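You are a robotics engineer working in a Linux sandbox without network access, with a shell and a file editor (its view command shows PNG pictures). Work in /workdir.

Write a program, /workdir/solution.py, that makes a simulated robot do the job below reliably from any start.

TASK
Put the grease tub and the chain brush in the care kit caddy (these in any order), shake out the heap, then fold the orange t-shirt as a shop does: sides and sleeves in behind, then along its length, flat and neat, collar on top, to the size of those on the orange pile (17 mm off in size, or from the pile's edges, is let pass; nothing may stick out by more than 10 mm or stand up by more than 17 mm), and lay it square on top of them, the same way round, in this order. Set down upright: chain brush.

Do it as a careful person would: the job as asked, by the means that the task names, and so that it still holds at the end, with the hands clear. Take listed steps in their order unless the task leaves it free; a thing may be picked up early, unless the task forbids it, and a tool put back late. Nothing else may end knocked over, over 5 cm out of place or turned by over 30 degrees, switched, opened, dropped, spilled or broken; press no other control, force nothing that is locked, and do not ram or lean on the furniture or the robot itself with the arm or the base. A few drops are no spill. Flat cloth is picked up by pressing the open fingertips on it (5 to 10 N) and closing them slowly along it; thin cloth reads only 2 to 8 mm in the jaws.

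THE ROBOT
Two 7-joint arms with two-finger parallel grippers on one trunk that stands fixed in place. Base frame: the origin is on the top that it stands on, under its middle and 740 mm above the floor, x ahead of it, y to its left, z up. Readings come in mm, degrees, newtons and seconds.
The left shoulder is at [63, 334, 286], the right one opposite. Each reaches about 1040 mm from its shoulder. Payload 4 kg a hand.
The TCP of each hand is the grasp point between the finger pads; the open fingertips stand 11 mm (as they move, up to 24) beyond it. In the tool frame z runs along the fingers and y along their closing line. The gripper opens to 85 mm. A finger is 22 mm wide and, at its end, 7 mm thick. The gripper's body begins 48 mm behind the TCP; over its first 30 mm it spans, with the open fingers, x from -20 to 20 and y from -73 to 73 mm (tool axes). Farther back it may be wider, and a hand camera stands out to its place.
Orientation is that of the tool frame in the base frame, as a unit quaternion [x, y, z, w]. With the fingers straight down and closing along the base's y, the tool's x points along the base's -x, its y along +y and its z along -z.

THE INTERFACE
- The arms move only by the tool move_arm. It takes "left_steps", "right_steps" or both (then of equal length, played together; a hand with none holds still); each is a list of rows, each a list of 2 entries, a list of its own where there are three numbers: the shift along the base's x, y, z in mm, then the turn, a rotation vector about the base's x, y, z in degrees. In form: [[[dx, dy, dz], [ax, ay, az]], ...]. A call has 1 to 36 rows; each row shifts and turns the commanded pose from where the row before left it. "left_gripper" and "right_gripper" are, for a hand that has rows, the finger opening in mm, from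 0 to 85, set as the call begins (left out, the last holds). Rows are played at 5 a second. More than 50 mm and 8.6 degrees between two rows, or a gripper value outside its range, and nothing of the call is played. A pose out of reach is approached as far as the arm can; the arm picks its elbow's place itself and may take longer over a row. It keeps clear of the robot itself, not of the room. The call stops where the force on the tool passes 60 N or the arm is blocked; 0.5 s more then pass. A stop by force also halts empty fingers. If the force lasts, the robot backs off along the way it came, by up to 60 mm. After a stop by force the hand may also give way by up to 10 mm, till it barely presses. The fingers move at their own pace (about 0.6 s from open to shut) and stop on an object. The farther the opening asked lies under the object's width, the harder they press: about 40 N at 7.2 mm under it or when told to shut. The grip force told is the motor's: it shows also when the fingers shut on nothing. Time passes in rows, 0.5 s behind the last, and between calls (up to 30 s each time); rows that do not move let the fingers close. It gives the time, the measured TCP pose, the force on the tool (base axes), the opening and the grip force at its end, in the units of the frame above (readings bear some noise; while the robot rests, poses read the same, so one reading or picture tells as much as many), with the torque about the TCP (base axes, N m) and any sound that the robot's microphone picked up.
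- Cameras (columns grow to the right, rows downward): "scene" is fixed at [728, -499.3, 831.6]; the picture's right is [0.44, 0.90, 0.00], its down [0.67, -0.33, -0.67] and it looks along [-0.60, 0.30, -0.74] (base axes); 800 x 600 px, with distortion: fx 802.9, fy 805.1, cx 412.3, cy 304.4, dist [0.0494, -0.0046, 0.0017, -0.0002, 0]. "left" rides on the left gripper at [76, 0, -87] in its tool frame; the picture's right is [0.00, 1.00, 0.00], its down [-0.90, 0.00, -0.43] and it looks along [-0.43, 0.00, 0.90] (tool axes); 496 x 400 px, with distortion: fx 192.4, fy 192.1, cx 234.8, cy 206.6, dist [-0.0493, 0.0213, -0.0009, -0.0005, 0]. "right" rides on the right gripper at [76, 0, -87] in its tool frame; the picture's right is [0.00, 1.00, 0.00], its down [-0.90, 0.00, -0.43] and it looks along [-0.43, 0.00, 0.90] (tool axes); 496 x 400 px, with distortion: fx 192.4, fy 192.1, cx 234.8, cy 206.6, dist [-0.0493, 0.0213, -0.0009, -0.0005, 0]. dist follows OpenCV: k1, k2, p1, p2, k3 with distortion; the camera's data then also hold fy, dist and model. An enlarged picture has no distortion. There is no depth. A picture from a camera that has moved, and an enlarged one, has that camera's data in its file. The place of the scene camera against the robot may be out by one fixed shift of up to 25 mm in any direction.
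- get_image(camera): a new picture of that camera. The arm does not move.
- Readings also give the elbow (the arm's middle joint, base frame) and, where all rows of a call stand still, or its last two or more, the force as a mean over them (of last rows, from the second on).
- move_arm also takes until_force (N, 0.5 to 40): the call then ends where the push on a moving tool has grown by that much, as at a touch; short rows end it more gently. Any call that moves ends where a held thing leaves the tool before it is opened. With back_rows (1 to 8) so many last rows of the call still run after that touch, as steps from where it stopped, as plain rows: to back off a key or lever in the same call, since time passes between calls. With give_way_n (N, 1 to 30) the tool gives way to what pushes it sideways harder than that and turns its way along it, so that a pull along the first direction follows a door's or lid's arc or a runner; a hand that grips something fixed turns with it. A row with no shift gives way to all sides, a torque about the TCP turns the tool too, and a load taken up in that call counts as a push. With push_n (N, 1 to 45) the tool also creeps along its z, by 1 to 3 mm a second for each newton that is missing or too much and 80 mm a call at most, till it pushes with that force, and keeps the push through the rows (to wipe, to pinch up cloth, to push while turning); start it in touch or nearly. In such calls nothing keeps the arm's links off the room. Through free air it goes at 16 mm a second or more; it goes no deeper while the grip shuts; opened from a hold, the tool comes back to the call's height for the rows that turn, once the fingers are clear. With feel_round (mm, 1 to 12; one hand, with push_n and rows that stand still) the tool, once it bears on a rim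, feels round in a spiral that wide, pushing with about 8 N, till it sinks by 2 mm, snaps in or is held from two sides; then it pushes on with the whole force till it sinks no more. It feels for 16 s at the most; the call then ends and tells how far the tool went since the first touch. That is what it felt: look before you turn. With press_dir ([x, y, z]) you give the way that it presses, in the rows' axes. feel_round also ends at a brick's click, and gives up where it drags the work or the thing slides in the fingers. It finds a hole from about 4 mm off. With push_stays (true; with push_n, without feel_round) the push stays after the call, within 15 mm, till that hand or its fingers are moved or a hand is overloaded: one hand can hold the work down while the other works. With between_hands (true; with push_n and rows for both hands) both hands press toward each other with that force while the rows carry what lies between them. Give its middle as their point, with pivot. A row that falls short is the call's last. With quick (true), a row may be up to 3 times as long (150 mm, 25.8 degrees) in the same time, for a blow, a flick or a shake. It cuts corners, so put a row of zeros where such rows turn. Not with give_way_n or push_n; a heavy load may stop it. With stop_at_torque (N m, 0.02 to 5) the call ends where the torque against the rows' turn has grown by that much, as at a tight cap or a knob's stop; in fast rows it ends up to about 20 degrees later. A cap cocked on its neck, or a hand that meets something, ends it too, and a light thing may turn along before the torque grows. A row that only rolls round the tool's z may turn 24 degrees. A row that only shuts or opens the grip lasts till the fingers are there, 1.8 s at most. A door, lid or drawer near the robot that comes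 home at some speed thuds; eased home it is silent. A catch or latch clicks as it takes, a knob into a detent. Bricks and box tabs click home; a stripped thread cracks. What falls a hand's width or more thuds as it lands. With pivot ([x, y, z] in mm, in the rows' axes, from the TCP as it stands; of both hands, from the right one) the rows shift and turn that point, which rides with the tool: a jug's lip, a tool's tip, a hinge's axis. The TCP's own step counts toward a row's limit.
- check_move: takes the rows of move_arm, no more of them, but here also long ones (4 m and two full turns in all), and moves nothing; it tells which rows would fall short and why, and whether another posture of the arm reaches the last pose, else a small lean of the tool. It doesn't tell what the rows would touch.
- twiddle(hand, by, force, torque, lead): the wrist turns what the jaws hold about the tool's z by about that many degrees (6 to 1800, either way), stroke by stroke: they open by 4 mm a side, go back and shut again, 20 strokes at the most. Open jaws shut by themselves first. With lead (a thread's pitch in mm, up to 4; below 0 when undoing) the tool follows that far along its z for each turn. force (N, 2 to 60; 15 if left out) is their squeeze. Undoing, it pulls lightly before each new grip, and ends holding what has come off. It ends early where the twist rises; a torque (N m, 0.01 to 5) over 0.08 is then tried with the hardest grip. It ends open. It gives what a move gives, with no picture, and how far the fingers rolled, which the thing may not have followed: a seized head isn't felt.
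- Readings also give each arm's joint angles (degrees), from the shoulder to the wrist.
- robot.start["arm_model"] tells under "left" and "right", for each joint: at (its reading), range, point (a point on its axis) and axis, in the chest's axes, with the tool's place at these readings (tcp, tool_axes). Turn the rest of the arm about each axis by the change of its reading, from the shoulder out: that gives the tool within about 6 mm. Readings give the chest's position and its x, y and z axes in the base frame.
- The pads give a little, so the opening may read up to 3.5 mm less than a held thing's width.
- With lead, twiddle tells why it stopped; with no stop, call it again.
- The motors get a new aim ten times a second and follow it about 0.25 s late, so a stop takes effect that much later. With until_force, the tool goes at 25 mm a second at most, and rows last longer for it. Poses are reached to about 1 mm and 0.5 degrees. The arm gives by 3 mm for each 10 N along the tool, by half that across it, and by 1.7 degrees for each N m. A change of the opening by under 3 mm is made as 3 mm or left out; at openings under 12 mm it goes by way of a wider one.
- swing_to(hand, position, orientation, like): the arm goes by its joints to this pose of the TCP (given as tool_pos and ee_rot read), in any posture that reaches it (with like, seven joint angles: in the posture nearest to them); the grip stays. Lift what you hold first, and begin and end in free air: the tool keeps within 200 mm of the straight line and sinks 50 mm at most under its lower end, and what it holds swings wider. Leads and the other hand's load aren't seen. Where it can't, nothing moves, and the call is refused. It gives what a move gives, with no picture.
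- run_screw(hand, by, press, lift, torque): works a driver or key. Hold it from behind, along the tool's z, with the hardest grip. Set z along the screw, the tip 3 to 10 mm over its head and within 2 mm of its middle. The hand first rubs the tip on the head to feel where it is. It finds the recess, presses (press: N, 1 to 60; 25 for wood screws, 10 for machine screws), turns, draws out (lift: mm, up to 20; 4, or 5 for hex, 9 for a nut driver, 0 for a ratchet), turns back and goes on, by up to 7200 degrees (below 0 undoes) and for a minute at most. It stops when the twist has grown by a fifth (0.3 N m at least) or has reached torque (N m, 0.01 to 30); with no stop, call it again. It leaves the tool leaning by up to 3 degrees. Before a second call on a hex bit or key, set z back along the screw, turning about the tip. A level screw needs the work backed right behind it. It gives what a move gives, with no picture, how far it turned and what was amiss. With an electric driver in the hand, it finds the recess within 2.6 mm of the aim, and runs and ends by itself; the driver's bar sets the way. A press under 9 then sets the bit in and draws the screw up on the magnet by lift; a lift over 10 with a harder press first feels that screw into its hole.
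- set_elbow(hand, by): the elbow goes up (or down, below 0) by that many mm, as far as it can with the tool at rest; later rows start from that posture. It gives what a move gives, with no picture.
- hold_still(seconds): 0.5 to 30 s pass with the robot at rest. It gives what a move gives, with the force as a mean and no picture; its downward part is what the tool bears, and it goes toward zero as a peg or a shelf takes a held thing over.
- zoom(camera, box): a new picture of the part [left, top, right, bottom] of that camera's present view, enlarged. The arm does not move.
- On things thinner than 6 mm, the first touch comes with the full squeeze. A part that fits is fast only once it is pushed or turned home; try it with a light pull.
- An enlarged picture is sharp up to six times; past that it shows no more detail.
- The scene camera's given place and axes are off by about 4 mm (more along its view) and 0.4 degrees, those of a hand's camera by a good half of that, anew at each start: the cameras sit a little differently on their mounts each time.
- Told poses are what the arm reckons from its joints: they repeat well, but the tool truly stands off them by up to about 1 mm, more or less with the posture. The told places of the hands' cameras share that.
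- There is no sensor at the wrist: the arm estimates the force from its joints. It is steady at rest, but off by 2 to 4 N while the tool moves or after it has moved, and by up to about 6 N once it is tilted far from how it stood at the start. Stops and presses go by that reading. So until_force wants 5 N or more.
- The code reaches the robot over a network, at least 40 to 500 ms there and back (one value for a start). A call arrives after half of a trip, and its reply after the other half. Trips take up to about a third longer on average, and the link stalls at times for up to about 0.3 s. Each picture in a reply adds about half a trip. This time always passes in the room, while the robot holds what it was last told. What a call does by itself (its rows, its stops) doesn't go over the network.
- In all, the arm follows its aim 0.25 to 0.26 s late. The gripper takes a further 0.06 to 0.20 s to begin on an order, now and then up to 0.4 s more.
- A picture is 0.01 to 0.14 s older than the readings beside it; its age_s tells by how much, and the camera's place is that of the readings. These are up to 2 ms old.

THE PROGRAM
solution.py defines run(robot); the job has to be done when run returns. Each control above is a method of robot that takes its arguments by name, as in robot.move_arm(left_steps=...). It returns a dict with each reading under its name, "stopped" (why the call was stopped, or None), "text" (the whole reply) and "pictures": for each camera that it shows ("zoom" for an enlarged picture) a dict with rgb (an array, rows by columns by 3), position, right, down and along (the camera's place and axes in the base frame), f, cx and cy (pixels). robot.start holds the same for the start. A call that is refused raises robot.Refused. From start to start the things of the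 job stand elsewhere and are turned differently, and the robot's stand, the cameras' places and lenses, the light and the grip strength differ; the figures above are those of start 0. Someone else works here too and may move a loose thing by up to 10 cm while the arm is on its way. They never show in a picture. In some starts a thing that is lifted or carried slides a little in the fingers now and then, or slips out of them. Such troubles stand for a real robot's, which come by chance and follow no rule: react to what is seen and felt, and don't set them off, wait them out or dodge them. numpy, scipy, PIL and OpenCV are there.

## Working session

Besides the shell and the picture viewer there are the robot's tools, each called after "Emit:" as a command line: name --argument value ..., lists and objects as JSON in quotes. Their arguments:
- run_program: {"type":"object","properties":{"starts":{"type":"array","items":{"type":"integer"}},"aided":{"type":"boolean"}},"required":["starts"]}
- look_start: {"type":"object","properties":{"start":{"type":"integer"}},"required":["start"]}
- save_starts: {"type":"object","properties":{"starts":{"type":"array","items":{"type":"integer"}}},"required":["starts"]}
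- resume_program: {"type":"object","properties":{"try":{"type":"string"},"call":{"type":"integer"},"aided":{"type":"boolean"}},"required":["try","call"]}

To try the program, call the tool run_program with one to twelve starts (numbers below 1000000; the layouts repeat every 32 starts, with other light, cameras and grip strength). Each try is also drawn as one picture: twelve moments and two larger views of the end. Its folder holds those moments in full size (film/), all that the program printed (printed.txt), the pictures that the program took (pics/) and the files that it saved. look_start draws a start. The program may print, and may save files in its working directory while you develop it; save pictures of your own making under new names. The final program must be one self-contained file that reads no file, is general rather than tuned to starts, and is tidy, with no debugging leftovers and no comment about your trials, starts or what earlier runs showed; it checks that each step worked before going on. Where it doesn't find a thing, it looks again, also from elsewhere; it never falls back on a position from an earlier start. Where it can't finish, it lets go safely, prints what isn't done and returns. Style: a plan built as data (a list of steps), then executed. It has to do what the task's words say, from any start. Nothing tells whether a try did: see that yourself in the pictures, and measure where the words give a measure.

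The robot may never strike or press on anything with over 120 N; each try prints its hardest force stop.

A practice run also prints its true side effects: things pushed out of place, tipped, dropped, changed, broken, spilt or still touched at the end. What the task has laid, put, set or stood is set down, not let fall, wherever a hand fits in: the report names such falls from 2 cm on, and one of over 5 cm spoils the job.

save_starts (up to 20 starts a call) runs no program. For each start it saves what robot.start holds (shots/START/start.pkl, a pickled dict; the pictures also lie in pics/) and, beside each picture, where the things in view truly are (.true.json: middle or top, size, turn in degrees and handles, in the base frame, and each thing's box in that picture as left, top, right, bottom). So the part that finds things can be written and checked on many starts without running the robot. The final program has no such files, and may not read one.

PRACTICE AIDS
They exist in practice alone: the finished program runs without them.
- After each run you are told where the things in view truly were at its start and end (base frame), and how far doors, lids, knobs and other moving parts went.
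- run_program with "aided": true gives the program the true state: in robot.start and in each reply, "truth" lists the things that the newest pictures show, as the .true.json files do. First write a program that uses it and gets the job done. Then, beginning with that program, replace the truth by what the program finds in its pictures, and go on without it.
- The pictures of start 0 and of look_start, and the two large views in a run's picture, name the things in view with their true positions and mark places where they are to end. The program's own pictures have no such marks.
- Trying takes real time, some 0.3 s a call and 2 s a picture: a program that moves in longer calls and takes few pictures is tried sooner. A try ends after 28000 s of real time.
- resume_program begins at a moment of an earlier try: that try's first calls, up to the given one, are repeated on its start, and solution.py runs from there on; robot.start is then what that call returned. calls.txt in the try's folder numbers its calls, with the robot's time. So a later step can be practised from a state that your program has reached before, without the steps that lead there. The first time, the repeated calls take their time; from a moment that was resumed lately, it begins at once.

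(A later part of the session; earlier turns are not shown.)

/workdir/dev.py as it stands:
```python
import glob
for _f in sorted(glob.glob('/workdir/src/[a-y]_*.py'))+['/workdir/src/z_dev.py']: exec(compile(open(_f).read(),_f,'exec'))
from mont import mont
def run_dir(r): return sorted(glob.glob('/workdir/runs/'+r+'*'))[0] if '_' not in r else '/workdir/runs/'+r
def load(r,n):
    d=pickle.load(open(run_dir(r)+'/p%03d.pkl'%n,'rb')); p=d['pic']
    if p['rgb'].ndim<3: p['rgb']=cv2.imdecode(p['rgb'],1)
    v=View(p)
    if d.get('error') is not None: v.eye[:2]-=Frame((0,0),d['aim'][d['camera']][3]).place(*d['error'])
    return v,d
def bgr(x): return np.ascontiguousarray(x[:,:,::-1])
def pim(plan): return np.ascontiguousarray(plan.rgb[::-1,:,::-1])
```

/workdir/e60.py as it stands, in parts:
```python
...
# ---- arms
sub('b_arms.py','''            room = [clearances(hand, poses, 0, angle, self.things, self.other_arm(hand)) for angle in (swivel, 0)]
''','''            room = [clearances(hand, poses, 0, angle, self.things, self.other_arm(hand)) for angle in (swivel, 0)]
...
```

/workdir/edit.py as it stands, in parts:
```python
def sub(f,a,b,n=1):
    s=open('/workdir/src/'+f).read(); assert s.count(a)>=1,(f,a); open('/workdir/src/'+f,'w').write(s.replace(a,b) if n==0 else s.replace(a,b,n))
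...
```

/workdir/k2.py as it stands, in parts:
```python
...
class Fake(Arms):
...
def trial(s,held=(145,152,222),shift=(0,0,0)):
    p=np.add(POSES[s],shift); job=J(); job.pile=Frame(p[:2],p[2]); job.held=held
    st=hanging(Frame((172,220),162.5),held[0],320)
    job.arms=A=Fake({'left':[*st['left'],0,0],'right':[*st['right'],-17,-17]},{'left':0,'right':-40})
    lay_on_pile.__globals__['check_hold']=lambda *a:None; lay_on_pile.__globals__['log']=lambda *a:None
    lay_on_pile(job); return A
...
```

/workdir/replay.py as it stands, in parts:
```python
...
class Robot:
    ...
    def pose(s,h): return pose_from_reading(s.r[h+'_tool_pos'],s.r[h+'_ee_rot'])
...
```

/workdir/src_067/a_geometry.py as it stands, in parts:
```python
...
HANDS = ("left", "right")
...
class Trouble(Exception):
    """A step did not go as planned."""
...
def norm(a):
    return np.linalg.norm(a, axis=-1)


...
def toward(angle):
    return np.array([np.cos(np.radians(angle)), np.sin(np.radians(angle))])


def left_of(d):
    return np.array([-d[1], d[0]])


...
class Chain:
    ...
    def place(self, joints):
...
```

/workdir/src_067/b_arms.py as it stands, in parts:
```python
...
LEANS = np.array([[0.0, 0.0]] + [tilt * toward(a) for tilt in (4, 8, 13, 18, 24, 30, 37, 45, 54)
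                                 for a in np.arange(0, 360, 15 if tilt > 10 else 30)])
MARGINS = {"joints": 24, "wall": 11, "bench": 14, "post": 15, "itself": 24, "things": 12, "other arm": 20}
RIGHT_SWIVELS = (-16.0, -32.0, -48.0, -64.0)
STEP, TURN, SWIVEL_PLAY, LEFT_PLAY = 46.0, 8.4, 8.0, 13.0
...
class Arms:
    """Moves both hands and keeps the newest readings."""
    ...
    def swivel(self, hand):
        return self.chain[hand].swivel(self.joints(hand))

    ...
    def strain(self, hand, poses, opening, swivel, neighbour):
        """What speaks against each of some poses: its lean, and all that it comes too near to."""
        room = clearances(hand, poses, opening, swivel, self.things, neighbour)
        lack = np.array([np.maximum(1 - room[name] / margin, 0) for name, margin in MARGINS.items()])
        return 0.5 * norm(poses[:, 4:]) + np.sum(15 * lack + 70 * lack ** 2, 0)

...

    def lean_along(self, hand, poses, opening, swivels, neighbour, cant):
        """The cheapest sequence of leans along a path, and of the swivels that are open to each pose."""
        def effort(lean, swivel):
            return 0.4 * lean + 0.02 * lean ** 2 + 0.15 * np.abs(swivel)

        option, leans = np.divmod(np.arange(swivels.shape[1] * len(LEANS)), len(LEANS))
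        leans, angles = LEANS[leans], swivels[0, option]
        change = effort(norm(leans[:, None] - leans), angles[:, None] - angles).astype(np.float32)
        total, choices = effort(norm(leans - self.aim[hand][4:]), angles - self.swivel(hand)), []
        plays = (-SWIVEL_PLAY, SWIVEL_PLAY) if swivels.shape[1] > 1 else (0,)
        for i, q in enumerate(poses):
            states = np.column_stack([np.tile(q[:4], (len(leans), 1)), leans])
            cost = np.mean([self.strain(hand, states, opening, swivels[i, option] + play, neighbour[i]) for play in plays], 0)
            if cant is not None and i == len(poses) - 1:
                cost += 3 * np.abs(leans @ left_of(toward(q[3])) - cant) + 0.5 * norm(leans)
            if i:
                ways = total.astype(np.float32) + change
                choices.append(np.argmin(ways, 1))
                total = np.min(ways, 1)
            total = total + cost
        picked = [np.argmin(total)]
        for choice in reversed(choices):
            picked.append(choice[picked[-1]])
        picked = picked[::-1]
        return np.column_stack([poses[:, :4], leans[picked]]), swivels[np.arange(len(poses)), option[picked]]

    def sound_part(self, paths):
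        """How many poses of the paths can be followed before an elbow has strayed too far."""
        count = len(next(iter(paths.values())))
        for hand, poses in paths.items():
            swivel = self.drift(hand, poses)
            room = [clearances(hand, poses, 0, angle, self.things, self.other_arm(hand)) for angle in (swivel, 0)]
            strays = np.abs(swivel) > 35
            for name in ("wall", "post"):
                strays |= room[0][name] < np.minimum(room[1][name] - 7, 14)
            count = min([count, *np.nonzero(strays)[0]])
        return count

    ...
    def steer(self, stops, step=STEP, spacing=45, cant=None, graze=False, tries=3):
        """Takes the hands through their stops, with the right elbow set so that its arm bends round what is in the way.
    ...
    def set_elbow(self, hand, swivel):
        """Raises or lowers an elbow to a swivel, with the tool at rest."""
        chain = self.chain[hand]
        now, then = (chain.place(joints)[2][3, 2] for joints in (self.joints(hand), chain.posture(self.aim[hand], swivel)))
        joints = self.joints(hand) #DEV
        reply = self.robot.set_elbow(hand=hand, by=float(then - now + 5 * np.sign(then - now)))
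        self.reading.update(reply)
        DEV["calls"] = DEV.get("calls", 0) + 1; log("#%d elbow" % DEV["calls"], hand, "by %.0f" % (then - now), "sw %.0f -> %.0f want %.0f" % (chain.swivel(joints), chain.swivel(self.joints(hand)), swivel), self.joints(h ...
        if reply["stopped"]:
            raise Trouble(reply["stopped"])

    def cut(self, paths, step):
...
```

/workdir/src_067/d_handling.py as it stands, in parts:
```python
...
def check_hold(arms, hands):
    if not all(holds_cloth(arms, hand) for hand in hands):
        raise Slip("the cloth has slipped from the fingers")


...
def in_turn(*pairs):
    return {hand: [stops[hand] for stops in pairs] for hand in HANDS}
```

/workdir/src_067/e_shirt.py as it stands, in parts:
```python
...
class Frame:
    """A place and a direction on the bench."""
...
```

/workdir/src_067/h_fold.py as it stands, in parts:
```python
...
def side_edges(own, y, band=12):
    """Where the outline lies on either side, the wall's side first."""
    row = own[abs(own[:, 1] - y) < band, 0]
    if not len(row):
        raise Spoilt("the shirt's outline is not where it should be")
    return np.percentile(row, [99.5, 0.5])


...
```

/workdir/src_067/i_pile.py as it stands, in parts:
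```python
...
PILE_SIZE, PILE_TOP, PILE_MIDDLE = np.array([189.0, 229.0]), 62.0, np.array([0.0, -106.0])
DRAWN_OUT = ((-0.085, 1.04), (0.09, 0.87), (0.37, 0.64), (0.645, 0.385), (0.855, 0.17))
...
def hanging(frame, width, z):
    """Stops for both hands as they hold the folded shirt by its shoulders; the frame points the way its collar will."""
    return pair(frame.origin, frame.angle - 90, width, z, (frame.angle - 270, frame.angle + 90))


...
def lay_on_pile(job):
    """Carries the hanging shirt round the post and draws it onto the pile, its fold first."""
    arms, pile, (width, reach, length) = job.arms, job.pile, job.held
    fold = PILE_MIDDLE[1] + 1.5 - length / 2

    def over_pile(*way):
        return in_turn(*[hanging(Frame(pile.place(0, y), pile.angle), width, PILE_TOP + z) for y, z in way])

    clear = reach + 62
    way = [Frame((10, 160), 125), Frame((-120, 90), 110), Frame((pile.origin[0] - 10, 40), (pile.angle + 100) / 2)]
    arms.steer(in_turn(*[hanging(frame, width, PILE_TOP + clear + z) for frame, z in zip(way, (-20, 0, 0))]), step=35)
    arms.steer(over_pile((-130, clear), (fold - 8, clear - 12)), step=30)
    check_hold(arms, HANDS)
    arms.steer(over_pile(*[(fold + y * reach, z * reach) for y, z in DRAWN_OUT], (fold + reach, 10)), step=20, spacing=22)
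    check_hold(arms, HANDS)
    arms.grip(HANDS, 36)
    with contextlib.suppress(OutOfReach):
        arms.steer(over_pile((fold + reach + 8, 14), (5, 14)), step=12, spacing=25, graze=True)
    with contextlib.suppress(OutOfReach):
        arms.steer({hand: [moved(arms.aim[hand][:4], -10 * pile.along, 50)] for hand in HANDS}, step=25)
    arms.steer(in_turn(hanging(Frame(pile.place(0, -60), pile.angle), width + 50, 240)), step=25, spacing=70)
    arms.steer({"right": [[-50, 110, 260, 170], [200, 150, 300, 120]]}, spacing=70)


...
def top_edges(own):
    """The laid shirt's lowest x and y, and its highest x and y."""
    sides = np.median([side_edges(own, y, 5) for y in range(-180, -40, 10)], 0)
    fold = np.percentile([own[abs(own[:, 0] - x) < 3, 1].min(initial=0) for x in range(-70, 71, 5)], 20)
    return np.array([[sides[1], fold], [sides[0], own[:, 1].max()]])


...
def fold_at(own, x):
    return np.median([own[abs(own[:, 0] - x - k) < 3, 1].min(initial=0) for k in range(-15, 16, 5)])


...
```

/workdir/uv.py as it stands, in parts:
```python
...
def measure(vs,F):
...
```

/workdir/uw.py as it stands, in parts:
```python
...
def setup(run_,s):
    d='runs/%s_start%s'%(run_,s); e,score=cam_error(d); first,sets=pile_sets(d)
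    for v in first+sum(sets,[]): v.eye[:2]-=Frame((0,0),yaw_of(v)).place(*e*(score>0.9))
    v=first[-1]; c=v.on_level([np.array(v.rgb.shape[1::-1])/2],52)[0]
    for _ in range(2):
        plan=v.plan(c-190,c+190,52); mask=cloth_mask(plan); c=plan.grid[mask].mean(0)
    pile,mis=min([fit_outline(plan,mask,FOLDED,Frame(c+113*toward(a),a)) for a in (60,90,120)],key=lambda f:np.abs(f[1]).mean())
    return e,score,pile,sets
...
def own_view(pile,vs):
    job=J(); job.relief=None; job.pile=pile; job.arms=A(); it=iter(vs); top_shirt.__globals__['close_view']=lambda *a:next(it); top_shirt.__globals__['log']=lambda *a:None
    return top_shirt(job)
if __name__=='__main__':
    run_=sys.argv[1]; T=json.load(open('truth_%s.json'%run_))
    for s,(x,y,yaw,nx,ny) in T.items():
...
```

View /workdir/v/a.png

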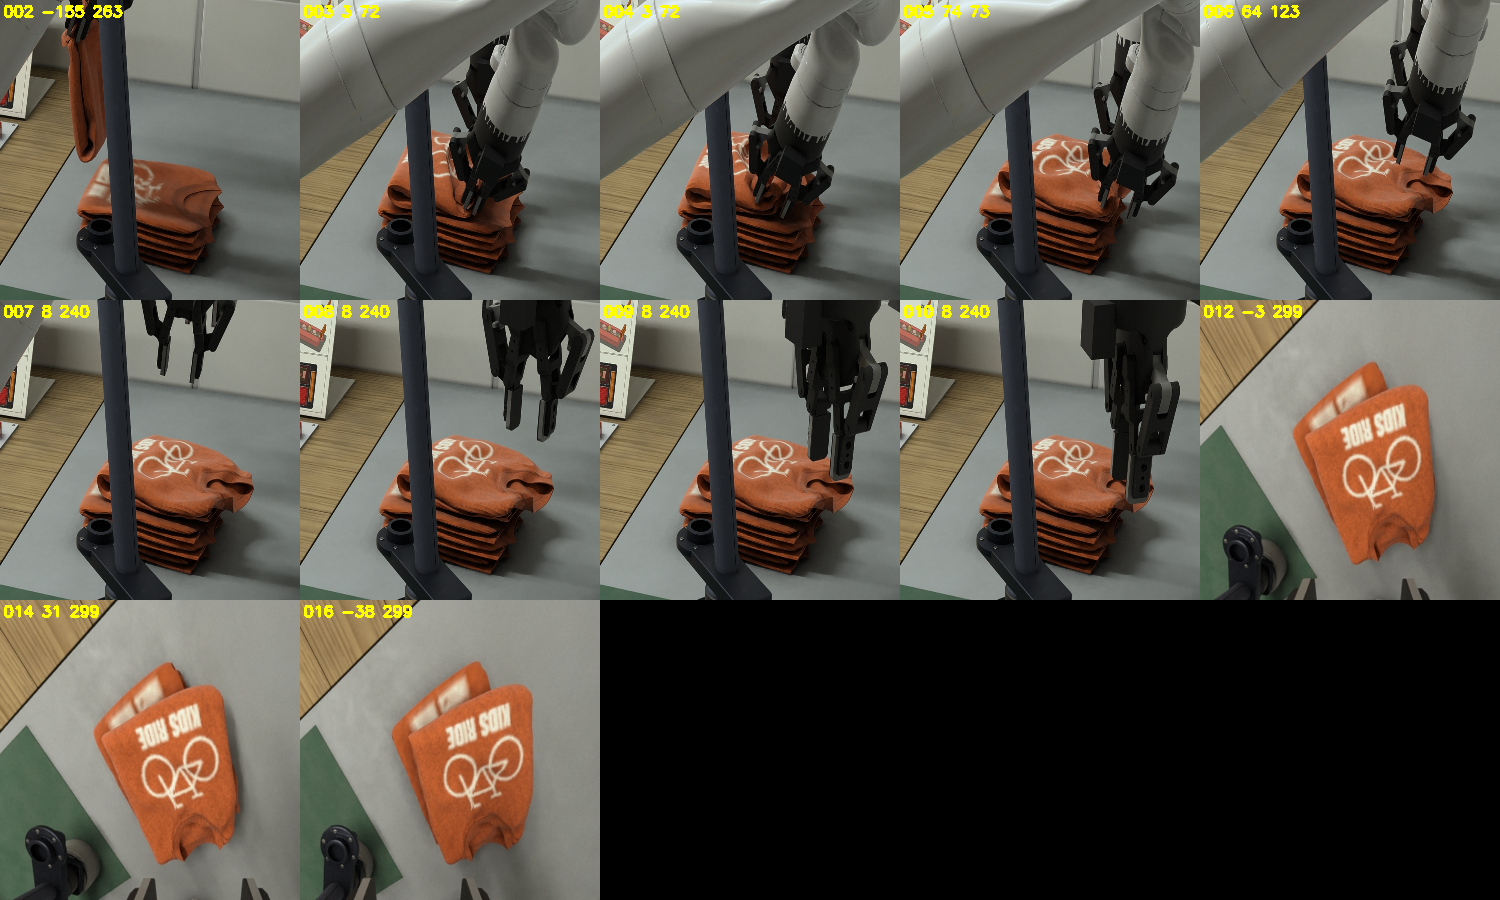

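```bash
cd /workdir; cat > uy.py <<'E'
"uy.py RUN..: the shirt just after it was laid, and at the end"
from uw import *
def figures(own):
    fold,top=top_edges(own)[:,1]; aside=np.mean([side_edges(own,fold+y,5) for y in (40,55,70)])
    hi=np.mean([side_edges(own,top-y,5) for y in (50,65,80)])
    slant=fold_at(own,aside+55)-fold_at(own,aside-55)
    E=np.array([side_edges(own,y,5) for y in np.arange(fold+20,top-35,5)])
    return 'fold %4d top %4d aside %3d hi %3d slant %3d out %3d %3d'%(fold+106,top+106,aside,hi,slant,np.nanmax(E[:,0])-94.5,-np.nanmin(E[:,1])-94.5)
ims=[]
for run_ in sys.argv[1:]:
    for s in json.load(open('truth_%s.json'%run_)):
        try:
            e,score,pile,sets=setup(run_,s); a=own_view(pile,sets[0]); b=own_view(pile,sets[-1])
        except Exception as x: print(s,'-'); continue
        print(s,figures(a[0]),'h %2d %2d |'%(a[1].max(),np.median(a[1])),figures(b[0]),flush=True)
        im=measure(sets[0],Frame(pile.place(*PILE_MIDDLE),pile.angle))[0]; cv2.putText(im,s,(3,16),0,0.5,(0,255,255),2); ims.append(cv2.resize(im,(188,210)))
n=8; ims+=[ims[0]*0]*(-len(ims)%n)
cv2.imwrite('v/a.png',np.vstack([np.hstack(ims[i:i+n]) for i in range(0,len(ims),n)]))
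E
time python3 uy.py 064 067; grep -n "def side_edges" -A6 src/*.py
```

```text
100 fold -105 top  112 aside   5 hi   4 slant   2 out   4  -6 h 47 27 | fold -105 top  113 aside   5 hi   2 slant   2 out   7  -6
102 fold -105 top  116 aside  11 hi   6 slant  -2 out  11 -15 h 52 34 | fold -124 top   99 aside  12 hi  21 slant -20 out  28 -14
103 fold -109 top  106 aside   3 hi   7 slant -13 out   4   1 h 44 22 | fold -115 top  114 aside   1 hi   0 slant  -7 out   0   1
104 fold -113 top  117 aside   6 hi   0 slant   2 out   3  -8 h 36 22 | fold -111 top  118 aside   5 hi   0 slant   1 out   2  -7
105 fold -103 top  109 aside   9 hi   9 slant   3 out   5 -10 h 47 29 | fold -111 top  109 aside   4 hi   9 slant  -5 out   8  -8
106 fold -109 top  121 aside  -3 hi   0 slant -10 out   0   8 h 35 21 | fold -110 top  119 aside  -2 hi   2 slant  -9 out   2  10
107 fold -101 top  113 aside   3 hi   5 slant  -3 out  -1  -5 h 45 32 | fold -112 top  113 aside   0 hi   0 slant   1 out  -4  -3
108 fold  -99 top  124 aside   6 hi   0 slant  -2 out   6  -5 h 42 23 | fold -117 top  112 aside   1 hi   1 slant   2 out   1  -2
109 fold -106 top  109 aside   8 hi   5 slant  -1 out   7  -8 h 40 24 | fold -117 top  115 aside   2 hi   5 slant  -2 out   0  -3
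110 fold -112 top  110 aside   0 hi   6 slant -11 out   0   6 h 51 23 | fold -109 top  118 aside   0 hi   7 slant  -9 out   0   0
111 fold -105 top  118 aside   3 hi   4 slant  -2 out   0  -8 h 45 26 | fold -108 top  118 aside   2 hi   0 slant   0 out  -1  -7
112 fold  -99 top  107 aside   9 hi  10 slant  -4 out   6 -11 h 38 26 | fold -107 top  111 aside   3 hi   3 slant  -7 out   5  -6
113 fold -111 top   99 aside  -4 hi   6 slant -14 out   2   7 h 47 36 | fold -116 top  102 aside  -3 hi   0 slant -14 out   0   2
114 fold -115 top  108 aside  -5 hi  -1 slant  -8 out  -4   5 h 51 32 | fold -117 top  108 aside  -5 hi  -3 slant  -7 out  -3   5
115 fold -100 top  108 aside   7 hi   7 slant   1 out   6  -7 h 50 25 | fold -110 top  116 aside   4 hi   5 slant  -6 out   6  -3
116 fold  -97 top  110 aside   5 hi   2 slant  -3 out   4  -7 h 33 23 | fold -118 top  115 aside   2 hi  -4 slant   4 out   2  -3
117 fold -107 top  104 aside   4 hi   0 slant  -3 out   3  -4 h 43 30 | fold -109 top  120 aside   3 hi   0 slant  -2 out   2  -2
118 fold  -98 top  123 aside  27 hi   9 slant  27 out  28 -12 h 48 26 | fold -109 top  113 aside   7 hi  15 slant   1 out  11 -10
119 fold -100 top  116 aside   3 hi   8 slant   2 out   0  -4 h 47 31 | fold -106 top  115 aside   1 hi   6 slant   8 out   1  -5
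120 fold  -88 top  117 aside   8 hi   6 slant  -4 out   4  -9 h 47 29 | fold -113 top  112 aside   0 hi  -2 slant  -8 out  -2  -4
121 fold  -89 top  145 aside  23 hi   8 slant  29 out  28  -9 h 40 25 | fold -116 top  107 aside   7 hi  11 slant  -7 out  10  -7
122 fold -103 top  117 aside   4 hi   8 slant   1 out   3  -9 h 44 30 | fold -108 top  105 aside   2 hi   7 slant   1 out   5  -7
123 -
src/h_fold.py:20:def side_edges(own, y, band=12):
src/h_fold.py-21-    """Where the outline lies on either side, the wall's side first."""
src/h_fold.py-22-    row = own[abs(own[:, 1] - y) < band, 0]
src/h_fold.py-23-    if not len(row):
src/h_fold.py-24-        raise Spoilt("the shirt's outline is not where it should be")
src/h_fold.py-25-    return np.percentile(row, [99.5, 0.5])
src/h_fold.py-26-
real	1m27.059s
user	1m25.608s
sys	0m1.549s
```

View /workdir/v/a.png

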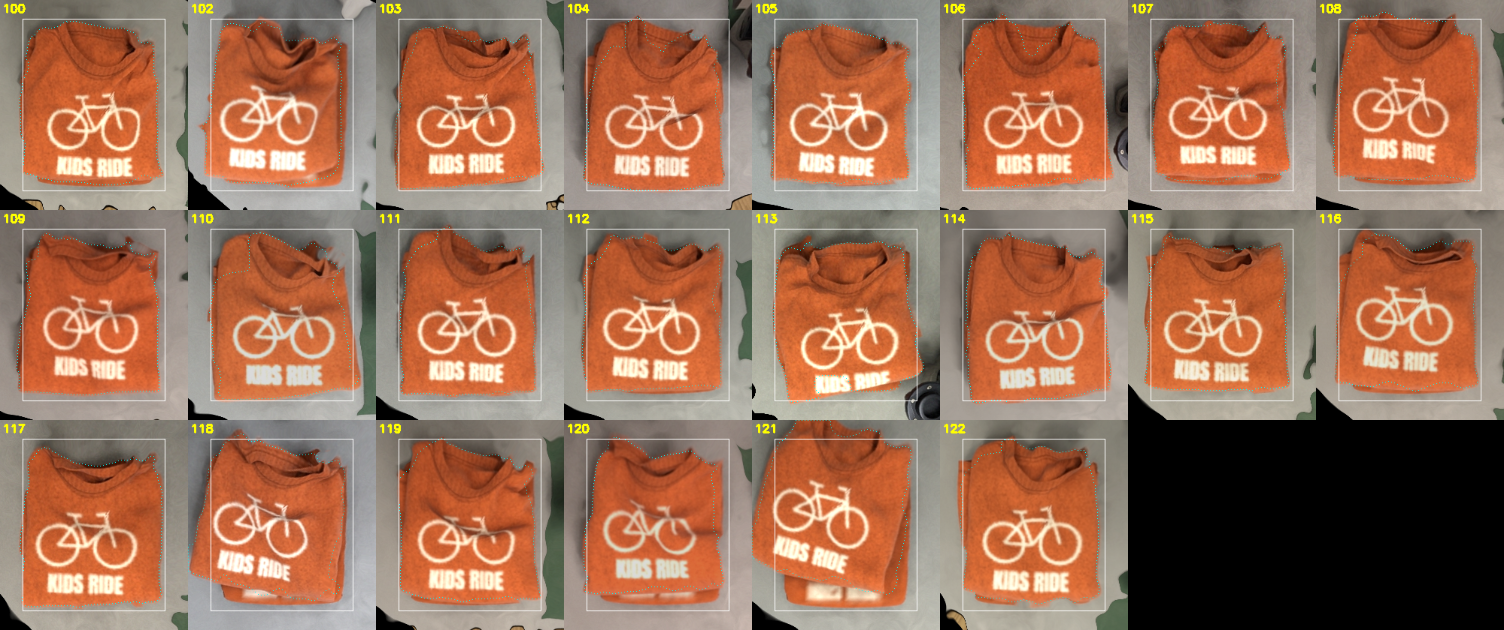

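```bash
cd /workdir; python3 - <<'E'
import re,glob
R=[]
for f in sorted(glob.glob('runs/06[0-6]*/log.txt')):
    L=open(f).read(); g=re.findall(r'^layers ([\d.]+) ([\d.]+)',L,re.M); e=re.findall(r'^edges (.*) high (\S+)',L,re.M); sq=re.findall(r'^square .*(aside.*)',L,re.M)
    if g and e: R.append((float(g[-1][0]),float(g[-1][1]),f[5:-8],e[0],sq[:1]))
for r in sorted(R): print(*r)
E
```

```text
4.1 7.1 061_start85 ('[[-93.0, -208.0], [84.0, -2.0]]', '46.0') []
4.6 8.7 060_start30 ('[[-91.0, -207.0], [89.0, 1.0]]', '50.0') []
4.7 7.3 061_start93 ('[[-96.0, -215.0], [88.0, -5.0]]', '46.0') []
4.7 7.4 061_start65 ('[[-93.0, -231.0], [78.0, -4.0]]', '54.0') []
4.8 7.2 061_start83 ('[[-77.0, -213.0], [71.0, 12.0]]', '34.0') []
4.8 8.8 060_start23 ('[[-87.0, -210.0], [78.0, 2.0]]', '42.0') []
5.9 7.3 062_start51 ('[[-92.0, -209.0], [94.0, -7.0]]', '38.0') []
5.9 8.6 062_start40 ('[[-88.0, -223.0], [96.0, -4.0]]', '49.0') []
6.3 6.6 060_start25 ('[[-95.0, -207.0], [94.0, 4.0]]', '46.0') []
6.4 6.7 061_start67 ('[[-94.0, -228.0], [89.0, -4.0]]', '29.0') []
6.5 8.0 061_start87 ('[[-93.0, -218.0], [90.0, 7.0]]', '42.0') []
6.6 6.6 060_start21 ('[[-100.0, -240.0], [84.0, -5.0]]', '60.0') []
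6.8 7.6 062_start35 ('[[-86.0, -217.0], [92.0, 2.0]]', '41.0') []
6.8 7.7 062_start49 ('[[-70.0, -209.0], [100.0, 10.0]]', '42.0') []
6.8 8.1 061_start82 ('[[-91.0, -222.0], [93.0, -4.0]]', '50.0') []
6.8 8.4 060_start26 ('[[-86.0, -208.0], [94.0, 7.0]]', '35.0') []
6.8 8.4 062_start61 ('[[-87.0, -217.0], [90.0, 9.0]]', '49.0') []
7.0 6.7 063_start2 ('[[-80.0, -208.0], [98.0, 0.0]]', '50.0') ['aside 10 slant 5']
7.1 7.5 063_start27 ('[[-96.0, -212.0], [80.0, 8.0]]', '46.0') ['aside -14 slant -5']
7.1 7.6 061_start72 ('[[-91.0, -217.0], [91.0, 5.0]]', '45.0') []
7.1 8.3 062_start37 ('[[-87.0, -195.0], [100.0, 21.0]]', '39.0') []
7.2 6.0 060_start6 ('[[-93.0, -206.0], [89.0, 4.0]]', '36.0') []
7.2 6.7 062_start32 ('[[-89.0, -209.0], [98.0, 10.0]]', '39.0') []
7.2 8.0 063_start26 ('[[-67.0, -207.0], [106.0, 16.0]]', '42.0') ['aside 27 slant 20']
7.3 7.3 061_start76 ('[[-86.0, -219.0], [88.0, 5.0]]', '42.0') []
7.3 7.3 063_start22 ('[[-89.0, -216.0], [98.0, 5.0]]', '42.0') []
7.3 7.5 063_start11 ('[[-74.0, -211.0], [107.0, 16.0]]', '33.0') ['aside 18 slant 21']
7.5 7.2 060_start16 ('[[-85.0, -205.0], [97.0, 5.0]]', '39.0') []
7.6 6.5 062_start55 ('[[-82.0, -211.0], [102.0, 8.0]]', '60.0') []
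7.6 7.6 063_start4 ('[[-89.0, -210.0], [93.0, 12.0]]', '42.0') []
7.7 8.0 063_start13 ('[[-96.0, -208.0], [91.0, 9.0]]', '47.0') ['aside -4 slant -1']
7.9 4.3 060_start14 ('[[-96.0, -202.0], [93.0, 6.0]]', '45.0') []
7.9 7.9 063_start9 ('[[-95.0, -212.0], [80.0, -7.0]]', '42.0') ['aside -12 slant -14']
8.0 7.2 063_start30 ('[[-90.0, -207.0], [104.0, 29.0]]', '48.0') ['aside 10 slant 5']
8.0 7.6 062_start53 ('[[-72.0, -208.0], [105.0, 13.0]]', '49.0') []
8.1 7.5 062_start33 ('[[-81.0, -206.0], [121.0, 20.0]]', '56.0') []
8.3 6.4 062_start50 ('[[-88.0, -220.0], [102.0, 9.0]]', '41.0') []
8.4 7.6 062_start46 ('[[-82.0, -216.0], [88.0, 9.0]]', '38.0') []
8.4 8.0 060_start0 ('[[-80.0, -204.0], [93.0, 2.0]]', '41.0') []
8.5 7.5 063_start20 ('[[-82.0, -218.0], [98.0, 0.0]]', '38.0') ['aside 8 slant -4']
8.8 8.0 063_start10 ('[[-82.0, -212.0], [102.0, 4.0]]', '38.0') ['aside 17 slant 13']
9.6 7.2 063_start6 ('[[-90.0, -209.0], [101.0, 15.0]]', '41.0') []
```

```bash
cd /workdir; grep -n "OutOfReach" src/*.py | cut -c1-120; python3 - <<'E'
from edit import *
sub('b_arms.py','''MARGINS = {''','''HALFWAY = np.array([np.argmin(norm((lean + LEANS[:, None]) / 2 - LEANS), 1) for lean in LEANS])
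MARGINS = {''')
sub('b_arms.py','''        option, leans = np.divmod(np.arange(swivels.shape[1] * len(LEANS)), len(LEANS))
        leans, angles = LEANS[leans], swivels[0, option]
''','''        option, index = np.divmod(np.arange(swivels.shape[1] * len(LEANS)), len(LEANS))
        leans, angles, halfway = LEANS[index], swivels[0, option], option[:, None] * len(LEANS) + HALFWAY[index][:, index]
''')
sub('b_arms.py','''        total, choices = effort(norm(leans - self.aim[hand][4:]), angles - self.swivel(hand)), []
''','''        total, choices, before = effort(norm(leans - self.aim[hand][4:]), angles - self.swivel(hand)), [], None
''')
sub('b_arms.py','''            if cant is not None and i == len(poses) - 1:
                cost += 3 * np.abs(leans @ left_of(toward(q[3])) - cant) + 0.5 * norm(leans)
            if i:
                ways = total.astype(np.float32) + change
                choices.append(np.argmin(ways, 1))
                total = np.min(ways, 1)
            total = total + cost
''','''            if i:
                ways = total.astype(np.float32) + change
                if len(plays) > 1:
                    ways += np.maximum(((before + cost) / 2)[halfway] - np.maximum(before, cost[:, None]), 0)
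                choices.append(np.argmin(ways, 1))
                total = np.min(ways, 1)
            total, before = total + cost, cost
        if cant is not None:
            total += 3 * np.abs(leans @ left_of(toward(poses[-1, 3])) - cant) + 0.5 * norm(leans)
''')
E
python3 k2.py 27 1 10 17 w
```

```text
src/a_geometry.py:39:class OutOfReach(Trouble):
src/b_arms.py:162:            except OutOfReach:
src/b_arms.py:231:                raise OutOfReach("a pose was out of reach")
src/i_pile.py:146:    with contextlib.suppress(OutOfReach):
src/i_pile.py:148:    with contextlib.suppress(OutOfReach):
27 [-171.0, 69.0, 86.9] (145, 152, 222) 22 4.0s {'l.wall':(4,4),'r.post':(-2,13),'l.otherarm':(0,13)}
27 [-171.0, 69.0, 86.9] (130, 140, 215) 26 3.7s {'l.wall':(8,8),'l.otherarm':(-8,17),'r.post':(0,17)}
27 [-171.0, 69.0, 86.9] (158, 165, 228) 28 3.7s {'r.wall':(0,1),'l.wall':(9,7),'r.post':(0,16),'l.otherarm':(2,13)}
1 [-174.0, 30.0, 81.9] (145, 152, 222) 23 3.9s {'l.wall':(4,4),'l.otherarm':(6,7),'r.post':(-2,10)}
1 [-174.0, 30.0, 81.9] (130, 140, 215) 26 3.8s {'l.wall':(8,8),'r.post':(1,11),'l.otherarm':(2,14)}
1 [-174.0, 30.0, 81.9] (158, 165, 228) 24 3.9s {'r.wall':(0,1),'l.wall':(9,7),'r.post':(-10,15)}
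10 [-180.0, 118.0, 83.8] (145, 152, 222) 17 3.7s {'l.wall':(4,4),'r.post':(5,7)}
10 [-180.0, 118.0, 83.8] (130, 140, 215) 20 3.7s {'l.wall':(8,8),'r.post':(6,11),'l.otherarm':(-4,13)}
10 [-180.0, 118.0, 83.8] (158, 165, 228) 21 3.7s {'r.wall':(0,1),'l.wall':(9,7),'r.post':(2,13)}
17 [-251.0, 111.0, 112.9] (145, 152, 222) 13 3.7s {'l.wall':(0,4),'r.post':(3,5),'l.otherarm':(6,6)}
17 [-251.0, 111.0, 112.9] (130, 140, 215) 19 3.8s {'l.wall':(8,8),'r.post':(1,11),'l.otherarm':(9,11)}
17 [-251.0, 111.0, 112.9] (158, 165, 228) 24 3.9s {'r.wall':(0,1),'l.wall':(9,7),'l.otherarm':(-3,11),'r.joints':(-1,11)}
```

```bash
cd /workdir; cat > k4.py <<'E'
import sys,glob,dev
src=sys.argv[1]
from k2 import *
import k2
for f in ('b_arms.py','i_pile.py'):
    t=open(src+'/'+f).read()
    if f=='b_arms.py':
        G={**vars(dev)}; exec(t,G)
        for n in ('lean_along','plan','steer'): setattr(Arms,n,getattr(G['Arms'],n))
    else: exec(t,vars(dev)); k2.lay_on_pile=dev.lay_on_pile
rng=np.random.default_rng(1); R=[]
cases=[(27,(138.3,152.9,222.6),(0,0,0))]+[(s,(rng.uniform(128,156),rng.uniform(143,160),rng.uniform(216,228)),rng.normal(0,[2,2,1])) for s in (27,1,10,17,8,14,23) for _ in range(2)]
for s,held,sh in cases:
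    A=trial(s,held,sh); R.append([s,A.calls]+[A.worst.get(k,(12,))[0] for k in ('l.other arm','r.post','r.joints')])
print(src); print(np.array(R).T)
E
cp -r src src_m; python3 - <<'E'
p='/workdir/src_m/i_pile.py'; t=open(p).read()
a='''    arms.steer(over_pile((-130, clear), (fold - 8, clear - 12)), step=30)
    check_hold(arms, HANDS)
    arms.steer(over_pile(*[(fold + y * reach, z * reach) for y, z in DRAWN_OUT], (fold + reach, 10)), step=20, spacing=22)
'''
b='''    arms.steer(over_pile((-130, clear), (fold - 8, clear - 12), *[(fold + y * reach, z * reach) for y, z in DRAWN_OUT], (fold + reach, 10)), step=20, spacing=22)
'''
assert a in t; open(p,'w').write(t.replace(a,b))
E
(python3 k4.py src_067; python3 k4.py src_m) > /tmp/o1 & python3 k4.py src; wait; cat /tmp/o1
```

```text
src
[[ 27  27  27   1   1  10  10  17  17   8   8  14  14  23  23]
 [ 21  18  24  21  29  22  20  18  15  24  29  27  18  21  19]
 [ -1  -2   0   6   8  12 -32   4   5  12  12  12  12  10  12]
 [  0   3  -6  -1   0   4   6   6   1   5   4  12   1  12   9]
 [ 12  12  12  12  12  12  12  12  12  12  12  12  12  12  12]]
src_067
[[ 27  27  27   1   1  10  10  17  17   8   8  14  14  23  23]
 [ 23  19  23  21  28  22  20  15  15  24  34  27  13  21  22]
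 [-14  -8   0   4   1  11 -31  -1   0  12  12  12  12  12  12]
 [  0   1  -6  -1   2   3  10   2   3   5   7   7   2   5  12]
 [  6  12  12  12  12  12  12  12  12  12  12  12  12  12  12]]
src_m
[[ 27  27  27   1   1  10  10  17  17   8   8  14  14  23  23]
 [ 21  21  23  20  26  21  26  17  14  22  28  26  17  20  21]
 [ -7   1   2   1 -21  12 -32   0   0  12  12  11  12  12  10]
 [ -4   4  -6  -1   2   8   4   6  -1   2   4  12  10   4   6]
 [ 12  12  12  12  12  12   7  12  12  12  12  12  12  12  12]]
```

```bash
cd /workdir; cat > k5.py <<'E'
from k2 import *
rng=np.random.default_rng(1)
cases=[(27,(138.3,152.9,222.6),(0,0,0))]+[(s,(rng.uniform(128,156),rng.uniform(143,160),rng.uniform(216,228)),rng.normal(0,[2,2,1])) for s in (27,1,10,17,8,14,23) for _ in range(2)]
for k in sys.argv[1:]:
    A=trial(*cases[int(k)]); print(cases[int(k)]); o=[int(t.split('other')[1].split()[0]) for t in A.trace]; i=int(np.argmin(o))
    print('\n'.join(A.trace[max(i-14,0):i+7]))
E
python3 k5.py 6 0
```

```text
(10, (131.24423714918157, 153.5993258441375, 225.32019737210757), array([4.08554321, 1.29340599, 0.66306337]))
11 L [-257  -35  274 -186   11   -7] sw   1 R [-126  -48  274  174    0  -37] sw -45 other  21 (8, 15) post  38 joints 141  79
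11 L [-258  -51  272 -186   11   -7] sw   2 R [-128  -64  272  174    0  -37] sw -44 other  21 (8, 15) post  24 joints 142  85
11 L [-260  -67  270 -186   11   -7] sw   4 R [-129  -80  270  174    0  -37] sw -44 other  21 (8, 15) post  10 joints 142  91
11 L [-261  -83  268 -186   14   -6] sw   6 R [-131  -95  268  174    5  -36] sw -43 other  15 (8, 15) post   6 joints 132  81
11 L [-263  -98  266 -186   17   -5] sw   8 R [-132 -111  266  174   10  -36] sw -43 other  11 (8, 15) post   8 joints 122  71
12 L [-263  -98  266 -186   17   -5] sw   8 R [-132 -111  266  174   10  -36] sw -32 other  11 (8, 15) post   8 joints 122  71
13 L [-263  -99  261 -186   12   -2] sw   8 R [-132 -112  261  174   15  -39] sw -33 other   0 (8, 15) post  24 joints 126  51
13 L [-263 -100  256 -186    6    1] sw   9 R [-132 -112  256  174   21  -43] sw -35 other   1 (8, 15) post  40 joints 128  32
13 L [-263 -100  251 -186    0    4] sw   9 R [-132 -113  251  174   27  -47] sw -36 other   8 (25, 19) post  55 joints 128  13
13 L [-263 -102  236 -186    0    4] sw  10 R [-133 -115  236  174   27  -47] sw -36 other   8 (25, 19) post  56 joints 135  18
13 L [-263 -104  222 -186    0    4] sw  10 R [-133 -116  222  174   27  -47] sw -36 other  10 (25, 19) post  57 joints 142  24
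13 L [-262  -90  209 -186    0    4] sw  10 R [-132 -103  209  174   27  -47] sw -36 other   8 (25, 19) post  62 joints 151  23
13 L [-261  -77  196 -186    0    4] sw   9 R [-130  -89  196  174   27  -47] sw -36 other   8 (25, 19) post  57 joints 161  22
13 L [-261  -74  193 -186    0    3] sw   9 R [-130  -87  193  174   19  -48] sw -37 other -16 (24, 14) post  53 joints 165  48
13 L [-260  -71  191 -186    0    2] sw   8 R [-130  -84  191  174   11  -49] sw -37 other -32 (24, 14) post  39 joints 170  73
13 L [-260  -68  189 -186    0    2] sw   8 R [-129  -81  189  174    2  -50] sw -38 other -28 (24, 14) post  28 joints 175  98
13 L [-260  -65  186 -186    0    1] sw   8 R [-129  -78  186  174   -6  -51] sw -39 other  -5 (24, 14) post  18 joints 179 122
13 L [-259  -62  184 -186    0    0] sw   7 R [-129  -75  184  174  -14  -52] sw -41 other  27 (24, 14) post  10 joints 177 144
13 L [-258  -48  172 -186    0    0] sw   7 R [-127  -61  172  174  -14  -52] sw -42 other  24 (24, 14) post  22 joints 159 141
13 L [-258  -43  168 -186    0    0] sw   7 R [-127  -56  168  174  -13  -47] sw -39 other  25 (24, 14) post  20 joints 153 146
13 L [-257  -39  164 -186    0    0] sw   7 R [-127  -51  164  174  -11  -41] sw -36 other  31 (24, 14) post  18 joints 147 152
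(27, (138.3, 152.9, 222.6), (0, 0, 0))
 7 L [-249  -88  273 -183   13    0] sw   0 R [-111  -96  273  177   23  -39] sw -34 other   5 (8, 15) post  27 joints 121  23
 8 L [-249  -88  273 -183   13    0] sw   0 R [-111  -96  273  177   23  -39] sw -39 other   5 (8, 15) post  27 joints 121  23
 9 L [-250 -104  271 -183    8    1] sw   0 R [-112 -111  271  177   25  -43] sw -40 other   7 (25, 14) post  28 joints 123  21
 9 L [-250 -120  269 -183    3    2] sw   0 R [-112 -127  269  177   27  -47] sw -41 other   8 (25, 14) post  30 joints 122  20
 9 L [-251 -135  267 -183    2    3] sw   0 R [-113 -143  267  177   27  -47] sw -41 other  12 (8, 17) post  27 joints 118  27
 9 L [-252 -151  265 -183    0    4] sw   0 R [-114 -158  265  177   27  -47] sw -41 other  14 (8, 17) post  27 joints 113  33
10 L [-252 -152  250 -183    0    4] sw   0 R [-114 -160  250  177   27  -47] sw -41 other  14 (8, 17) post  31 joints 121  38
10 L [-252 -154  236 -183    0    4] sw   0 R [-114 -162  236  177   27  -47] sw -41 other  14 (8, 17) post  34 joints 128  44
10 L [-252 -156  221 -183    0    4] sw   0 R [-114 -163  221  177   27  -47] sw -41 other  14 (8, 17) post  37 joints 135  49
10 L [-252 -142  208 -183    0    4] sw   0 R [-114 -150  208  177   27  -47] sw -41 other  14 (8, 17) post  37 joints 144  48
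10 L [-251 -129  195 -183    0    4] sw   0 R [-113 -136  195  177   27  -47] sw -41 other  14 (8, 17) post  38 joints 154  47
10 L [-250 -115  183 -183    0    4] sw   0 R [-112 -122  183  177   27  -47] sw -41 other  14 (8, 17) post  41 joints 162  45
10 L [-249 -101  172 -183    3    2] sw   0 R [-111 -108  172  177   27  -47] sw -41 other  10 (24, 14) post  30 joints 177  43
10 L [-249  -86  160 -183    3   -2] sw   0 R [-111  -94  160  177   27  -47] sw -41 other   5 (24, 14) post  16 joints 176  41
10 L [-248  -82  156 -183    7   -1] sw   0 R [-110  -89  156  177   21  -43] sw -40 other  -1 (24, 14) post  12 joints 176  63
10 L [-248  -77  151 -183   10   -1] sw   0 R [-110  -84  151  177   15  -39] sw -39 other   5 (24, 14) post   8 joints 177  86
10 L [-248  -72  147 -183   13    0] sw   0 R [-110  -80  147  177   10  -36] sw -38 other  16 (25, 14) post   5 joints 178 111
10 L [-248  -65  140 -183    8   -1] sw   0 R [-109  -73  140  177    5  -36] sw -39 other  18 (8, 15) post   1 joints 158 126
10 L [-247  -58  134 -183    3   -2] sw   0 R [-109  -66  134  177    0  -37] sw -40 other  21 (8, 15) post   0 joints 139 142
10 L [-246  -44  121 -183    2   -3] sw   0 R [-108  -52  121  177    0  -37] sw -40 other  18 (24, 14) post   0 joints 112 141
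10 L [-246  -39  115 -183    1   -2] sw   0 R [-108  -46  115  177   -5  -36] sw -40 other  27 (18, 15) post   2 joints 112 158
```

```bash
cd /workdir; for v in a b; do rm -rf src_$v; cp -r src src_$v; done; python3 - <<'E'
for v,(w,k,l) in {'a':(2,0.3,16),'b':(3,1.0,15)}.items():
    p='/workdir/src_%s/b_arms.py'%v; t=open(p).read()
    t=t.replace("ways += np.maximum(((before","ways += %g * np.maximum(((before"%w)
    t=t.replace('''        total, choices, before =''','''        change += (swivels.shape[1] > 1) * %g * np.maximum(norm(leans[:, None] - leans) - %g, 0) ** 2
        total, choices, before ='''%(k,l))
    open(p,'w').write(t)
E
python3 k4.py src_a > /tmp/o1 & python3 k4.py src_b; wait; cat /tmp/o1
```

```text
src_b
[[27 27 27  1  1 10 10 17 17  8  8 14 14 23 23]
 [20 18 22 21 26 22 20 18 12 24 28 27 18 21 19]
 [ 3  0  0  8  0 12 -3  8  5 12 12 11 12 10 12]
 [ 0  1 -6 -1  1  4 12  9  9  4  4 12  1 12  6]
 [12 12 10 12 12 12 12 12 12 12 12 12 12 12 12]]
src_a
[[27 27 27  1  1 10 10 17 17  8  8 14 14 23 23]
 [20 18 24 25 29 19 25 18 15 24 31 27 18 21 19]
 [ 3 -2  0  4  6 12  0  6  5 12 12 11 12 10 12]
 [-1  1 -6 -1  1  4  6  6  1  4  3 12  1 12  9]
 [12 12 12 12 12 12 12 12 12 12 12 12 12 12 12]]
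```

```bash
cd /workdir; grep -n "steer(" src/[c-h]*.py | cut -c1-100; python3 - <<'E'
from edit import *
import shutil
t=open('/workdir/src/b_arms.py').read()
i=t.index('    def lean_along'); j=t.index('    def sound_part')
new='''    def lean_along(self, hand, poses, opening, swivels, neighbour, cant):
        """The cheapest sequence of leans along a path, and of the swivels that are open to each pose.
        Where the elbow is steered, room is short: there, what lies between two leans counts too."""
        def effort(lean, swivel):
            return 0.4 * lean + 0.02 * lean ** 2 + 0.15 * np.abs(swivel)

        option, index = np.divmod(np.arange(swivels.shape[1] * len(LEANS)), len(LEANS))
        leans, angles, halfway = LEANS[index], swivels[0, option], option[:, None] * len(LEANS) + HALFWAY[index][:, index]
        jumps, steered = norm(leans[:, None] - leans), swivels.shape[1] > 1
        change = (effort(jumps, angles[:, None] - angles) + 0.3 * steered * np.maximum(jumps - 16, 0) ** 2).astype(np.float32)
        total, choices, before = effort(norm(leans - self.aim[hand][4:]), angles - self.swivel(hand)), [], None
        plays = (-SWIVEL_PLAY, SWIVEL_PLAY) if steered else (0,)
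        for i, q in enumerate(poses):
            states = np.column_stack([np.tile(q[:4], (len(leans), 1)), leans])
            cost = np.mean([self.strain(hand, states, opening, swivels[i, option] + play, neighbour[i]) for play in plays], 0)
            if i:
                ways = total.astype(np.float32) + change
                if steered:
                    ways += np.maximum((before + cost)[halfway] - 2 * np.maximum(before, cost[:, None]), 0)
                choices.append(np.argmin(ways, 1))
                total = np.min(ways, 1)
            total, before = total + cost, cost
        if cant is not None:
            total += 3 * np.abs(leans @ left_of(toward(poses[-1, 3])) - cant) + 0.5 * norm(leans)
        picked = [np.argmin(total)]
        for choice in reversed(choices):
            picked.append(choice[picked[-1]])
        picked = picked[::-1]
        return np.column_stack([poses[:, :4], leans[picked]]), swivels[np.arange(len(poses)), option[picked]]

'''
open('/workdir/src/b_arms.py','w').write(t[:i]+new+t[j:])
sub('b_arms.py','''            if reply["stopped"]:
                raise Trouble(reply["stopped"])
            if short:''','''            if reply["stopped"]:
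                raise (OutOfReach if "near the other arm" in reply["stopped"] else Trouble)(reply["stopped"])
            if short:''')
E
cat > k6.py <<'E'
import sys,dev
from k2 import *
src=sys.argv[1]; G={**vars(dev)}; exec(open(src+'/b_arms.py').read(),G); Arms.lean_along=G['Arms'].lean_along
out=[]
for o,a in (((316,137),-21),((470,154),-11),((375,157),-17),((350,180),-12),((420,130),-24)):
    shirt=Frame(o,a); line=Frame(shirt.place(0,-50),a+180)
    A=Fake({'left':[*line.place(130,60),240,line.angle-270,0,0],'right':[*line.place(-110,-20),220,line.angle+30,0,0]},{'left':0,'right':0}); A.g={h:40 for h in HANDS}
    A.steer(in_turn(hanging(line,170,130))); A.g={h:78 for h in HANDS}; A.steer(in_turn(hanging(Frame(shirt.place(0,-72),line.angle),140,42)),cant=-4)
    r=[A.aim['left'][4:].round().tolist(),A.aim['right'][4:].round().tolist(),round(A.swivel('right'))]
    A.g={h:6 for h in HANDS}
    for h in HANDS: A.aim[h][2]=12
    line=Frame(shirt.place(0,-85),line.angle)
    for way in (((15,55),(50,120)),((105,175),(155,240),(160,320))):
        A.steer(in_turn(*[hanging(Frame(line.place(0,y),line.angle),140,z) for y,z in way]),step=25); r.append(A.aim['right'][4:].round().tolist())
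    print(src,r,A.worst)
E
python3 k6.py src_067 > /tmp/o1 & python3 k6.py src; wait; cat /tmp/o1
```

```text
src [[-2.0, 3.0], [-12.0, -21.0], -24, [-21.0, -21.0], [-26.0, -15.0]] {}
src [[0.0, 4.0], [-12.0, -21.0], -63, [-21.0, -21.0], [-26.0, -15.0]] {}
src [[-2.0, 3.0], [-12.0, -21.0], -41, [-21.0, -21.0], [-26.0, -15.0]] {'r.wall': (10, 8)}
src [[-2.0, 3.0], [-12.0, -21.0], -41, [-26.0, -15.0], [-29.0, -8.0]] {'r.wall': (7, 7)}
src [[-2.0, 3.0], [-12.0, -21.0], -39, [-21.0, -21.0], [-26.0, -15.0]] {}
src_067 [[-2.0, 3.0], [-12.0, -21.0], -20, [-21.0, -21.0], [-26.0, -15.0]] {}
src_067 [[0.0, 4.0], [-12.0, -21.0], -72, [-21.0, -21.0], [-26.0, -15.0]] {}
src_067 [[-2.0, 3.0], [-12.0, -21.0], -45, [-21.0, -21.0], [-26.0, -15.0]] {'r.wall': (10, 6)}
src_067 [[-2.0, 3.0], [-12.0, -21.0], -45, [-26.0, -15.0], [-29.0, -8.0]] {'r.wall': (10, 5)}
src_067 [[-2.0, 3.0], [-12.0, -21.0], -44, [-21.0, -21.0], [-26.0, -15.0]] {}
```

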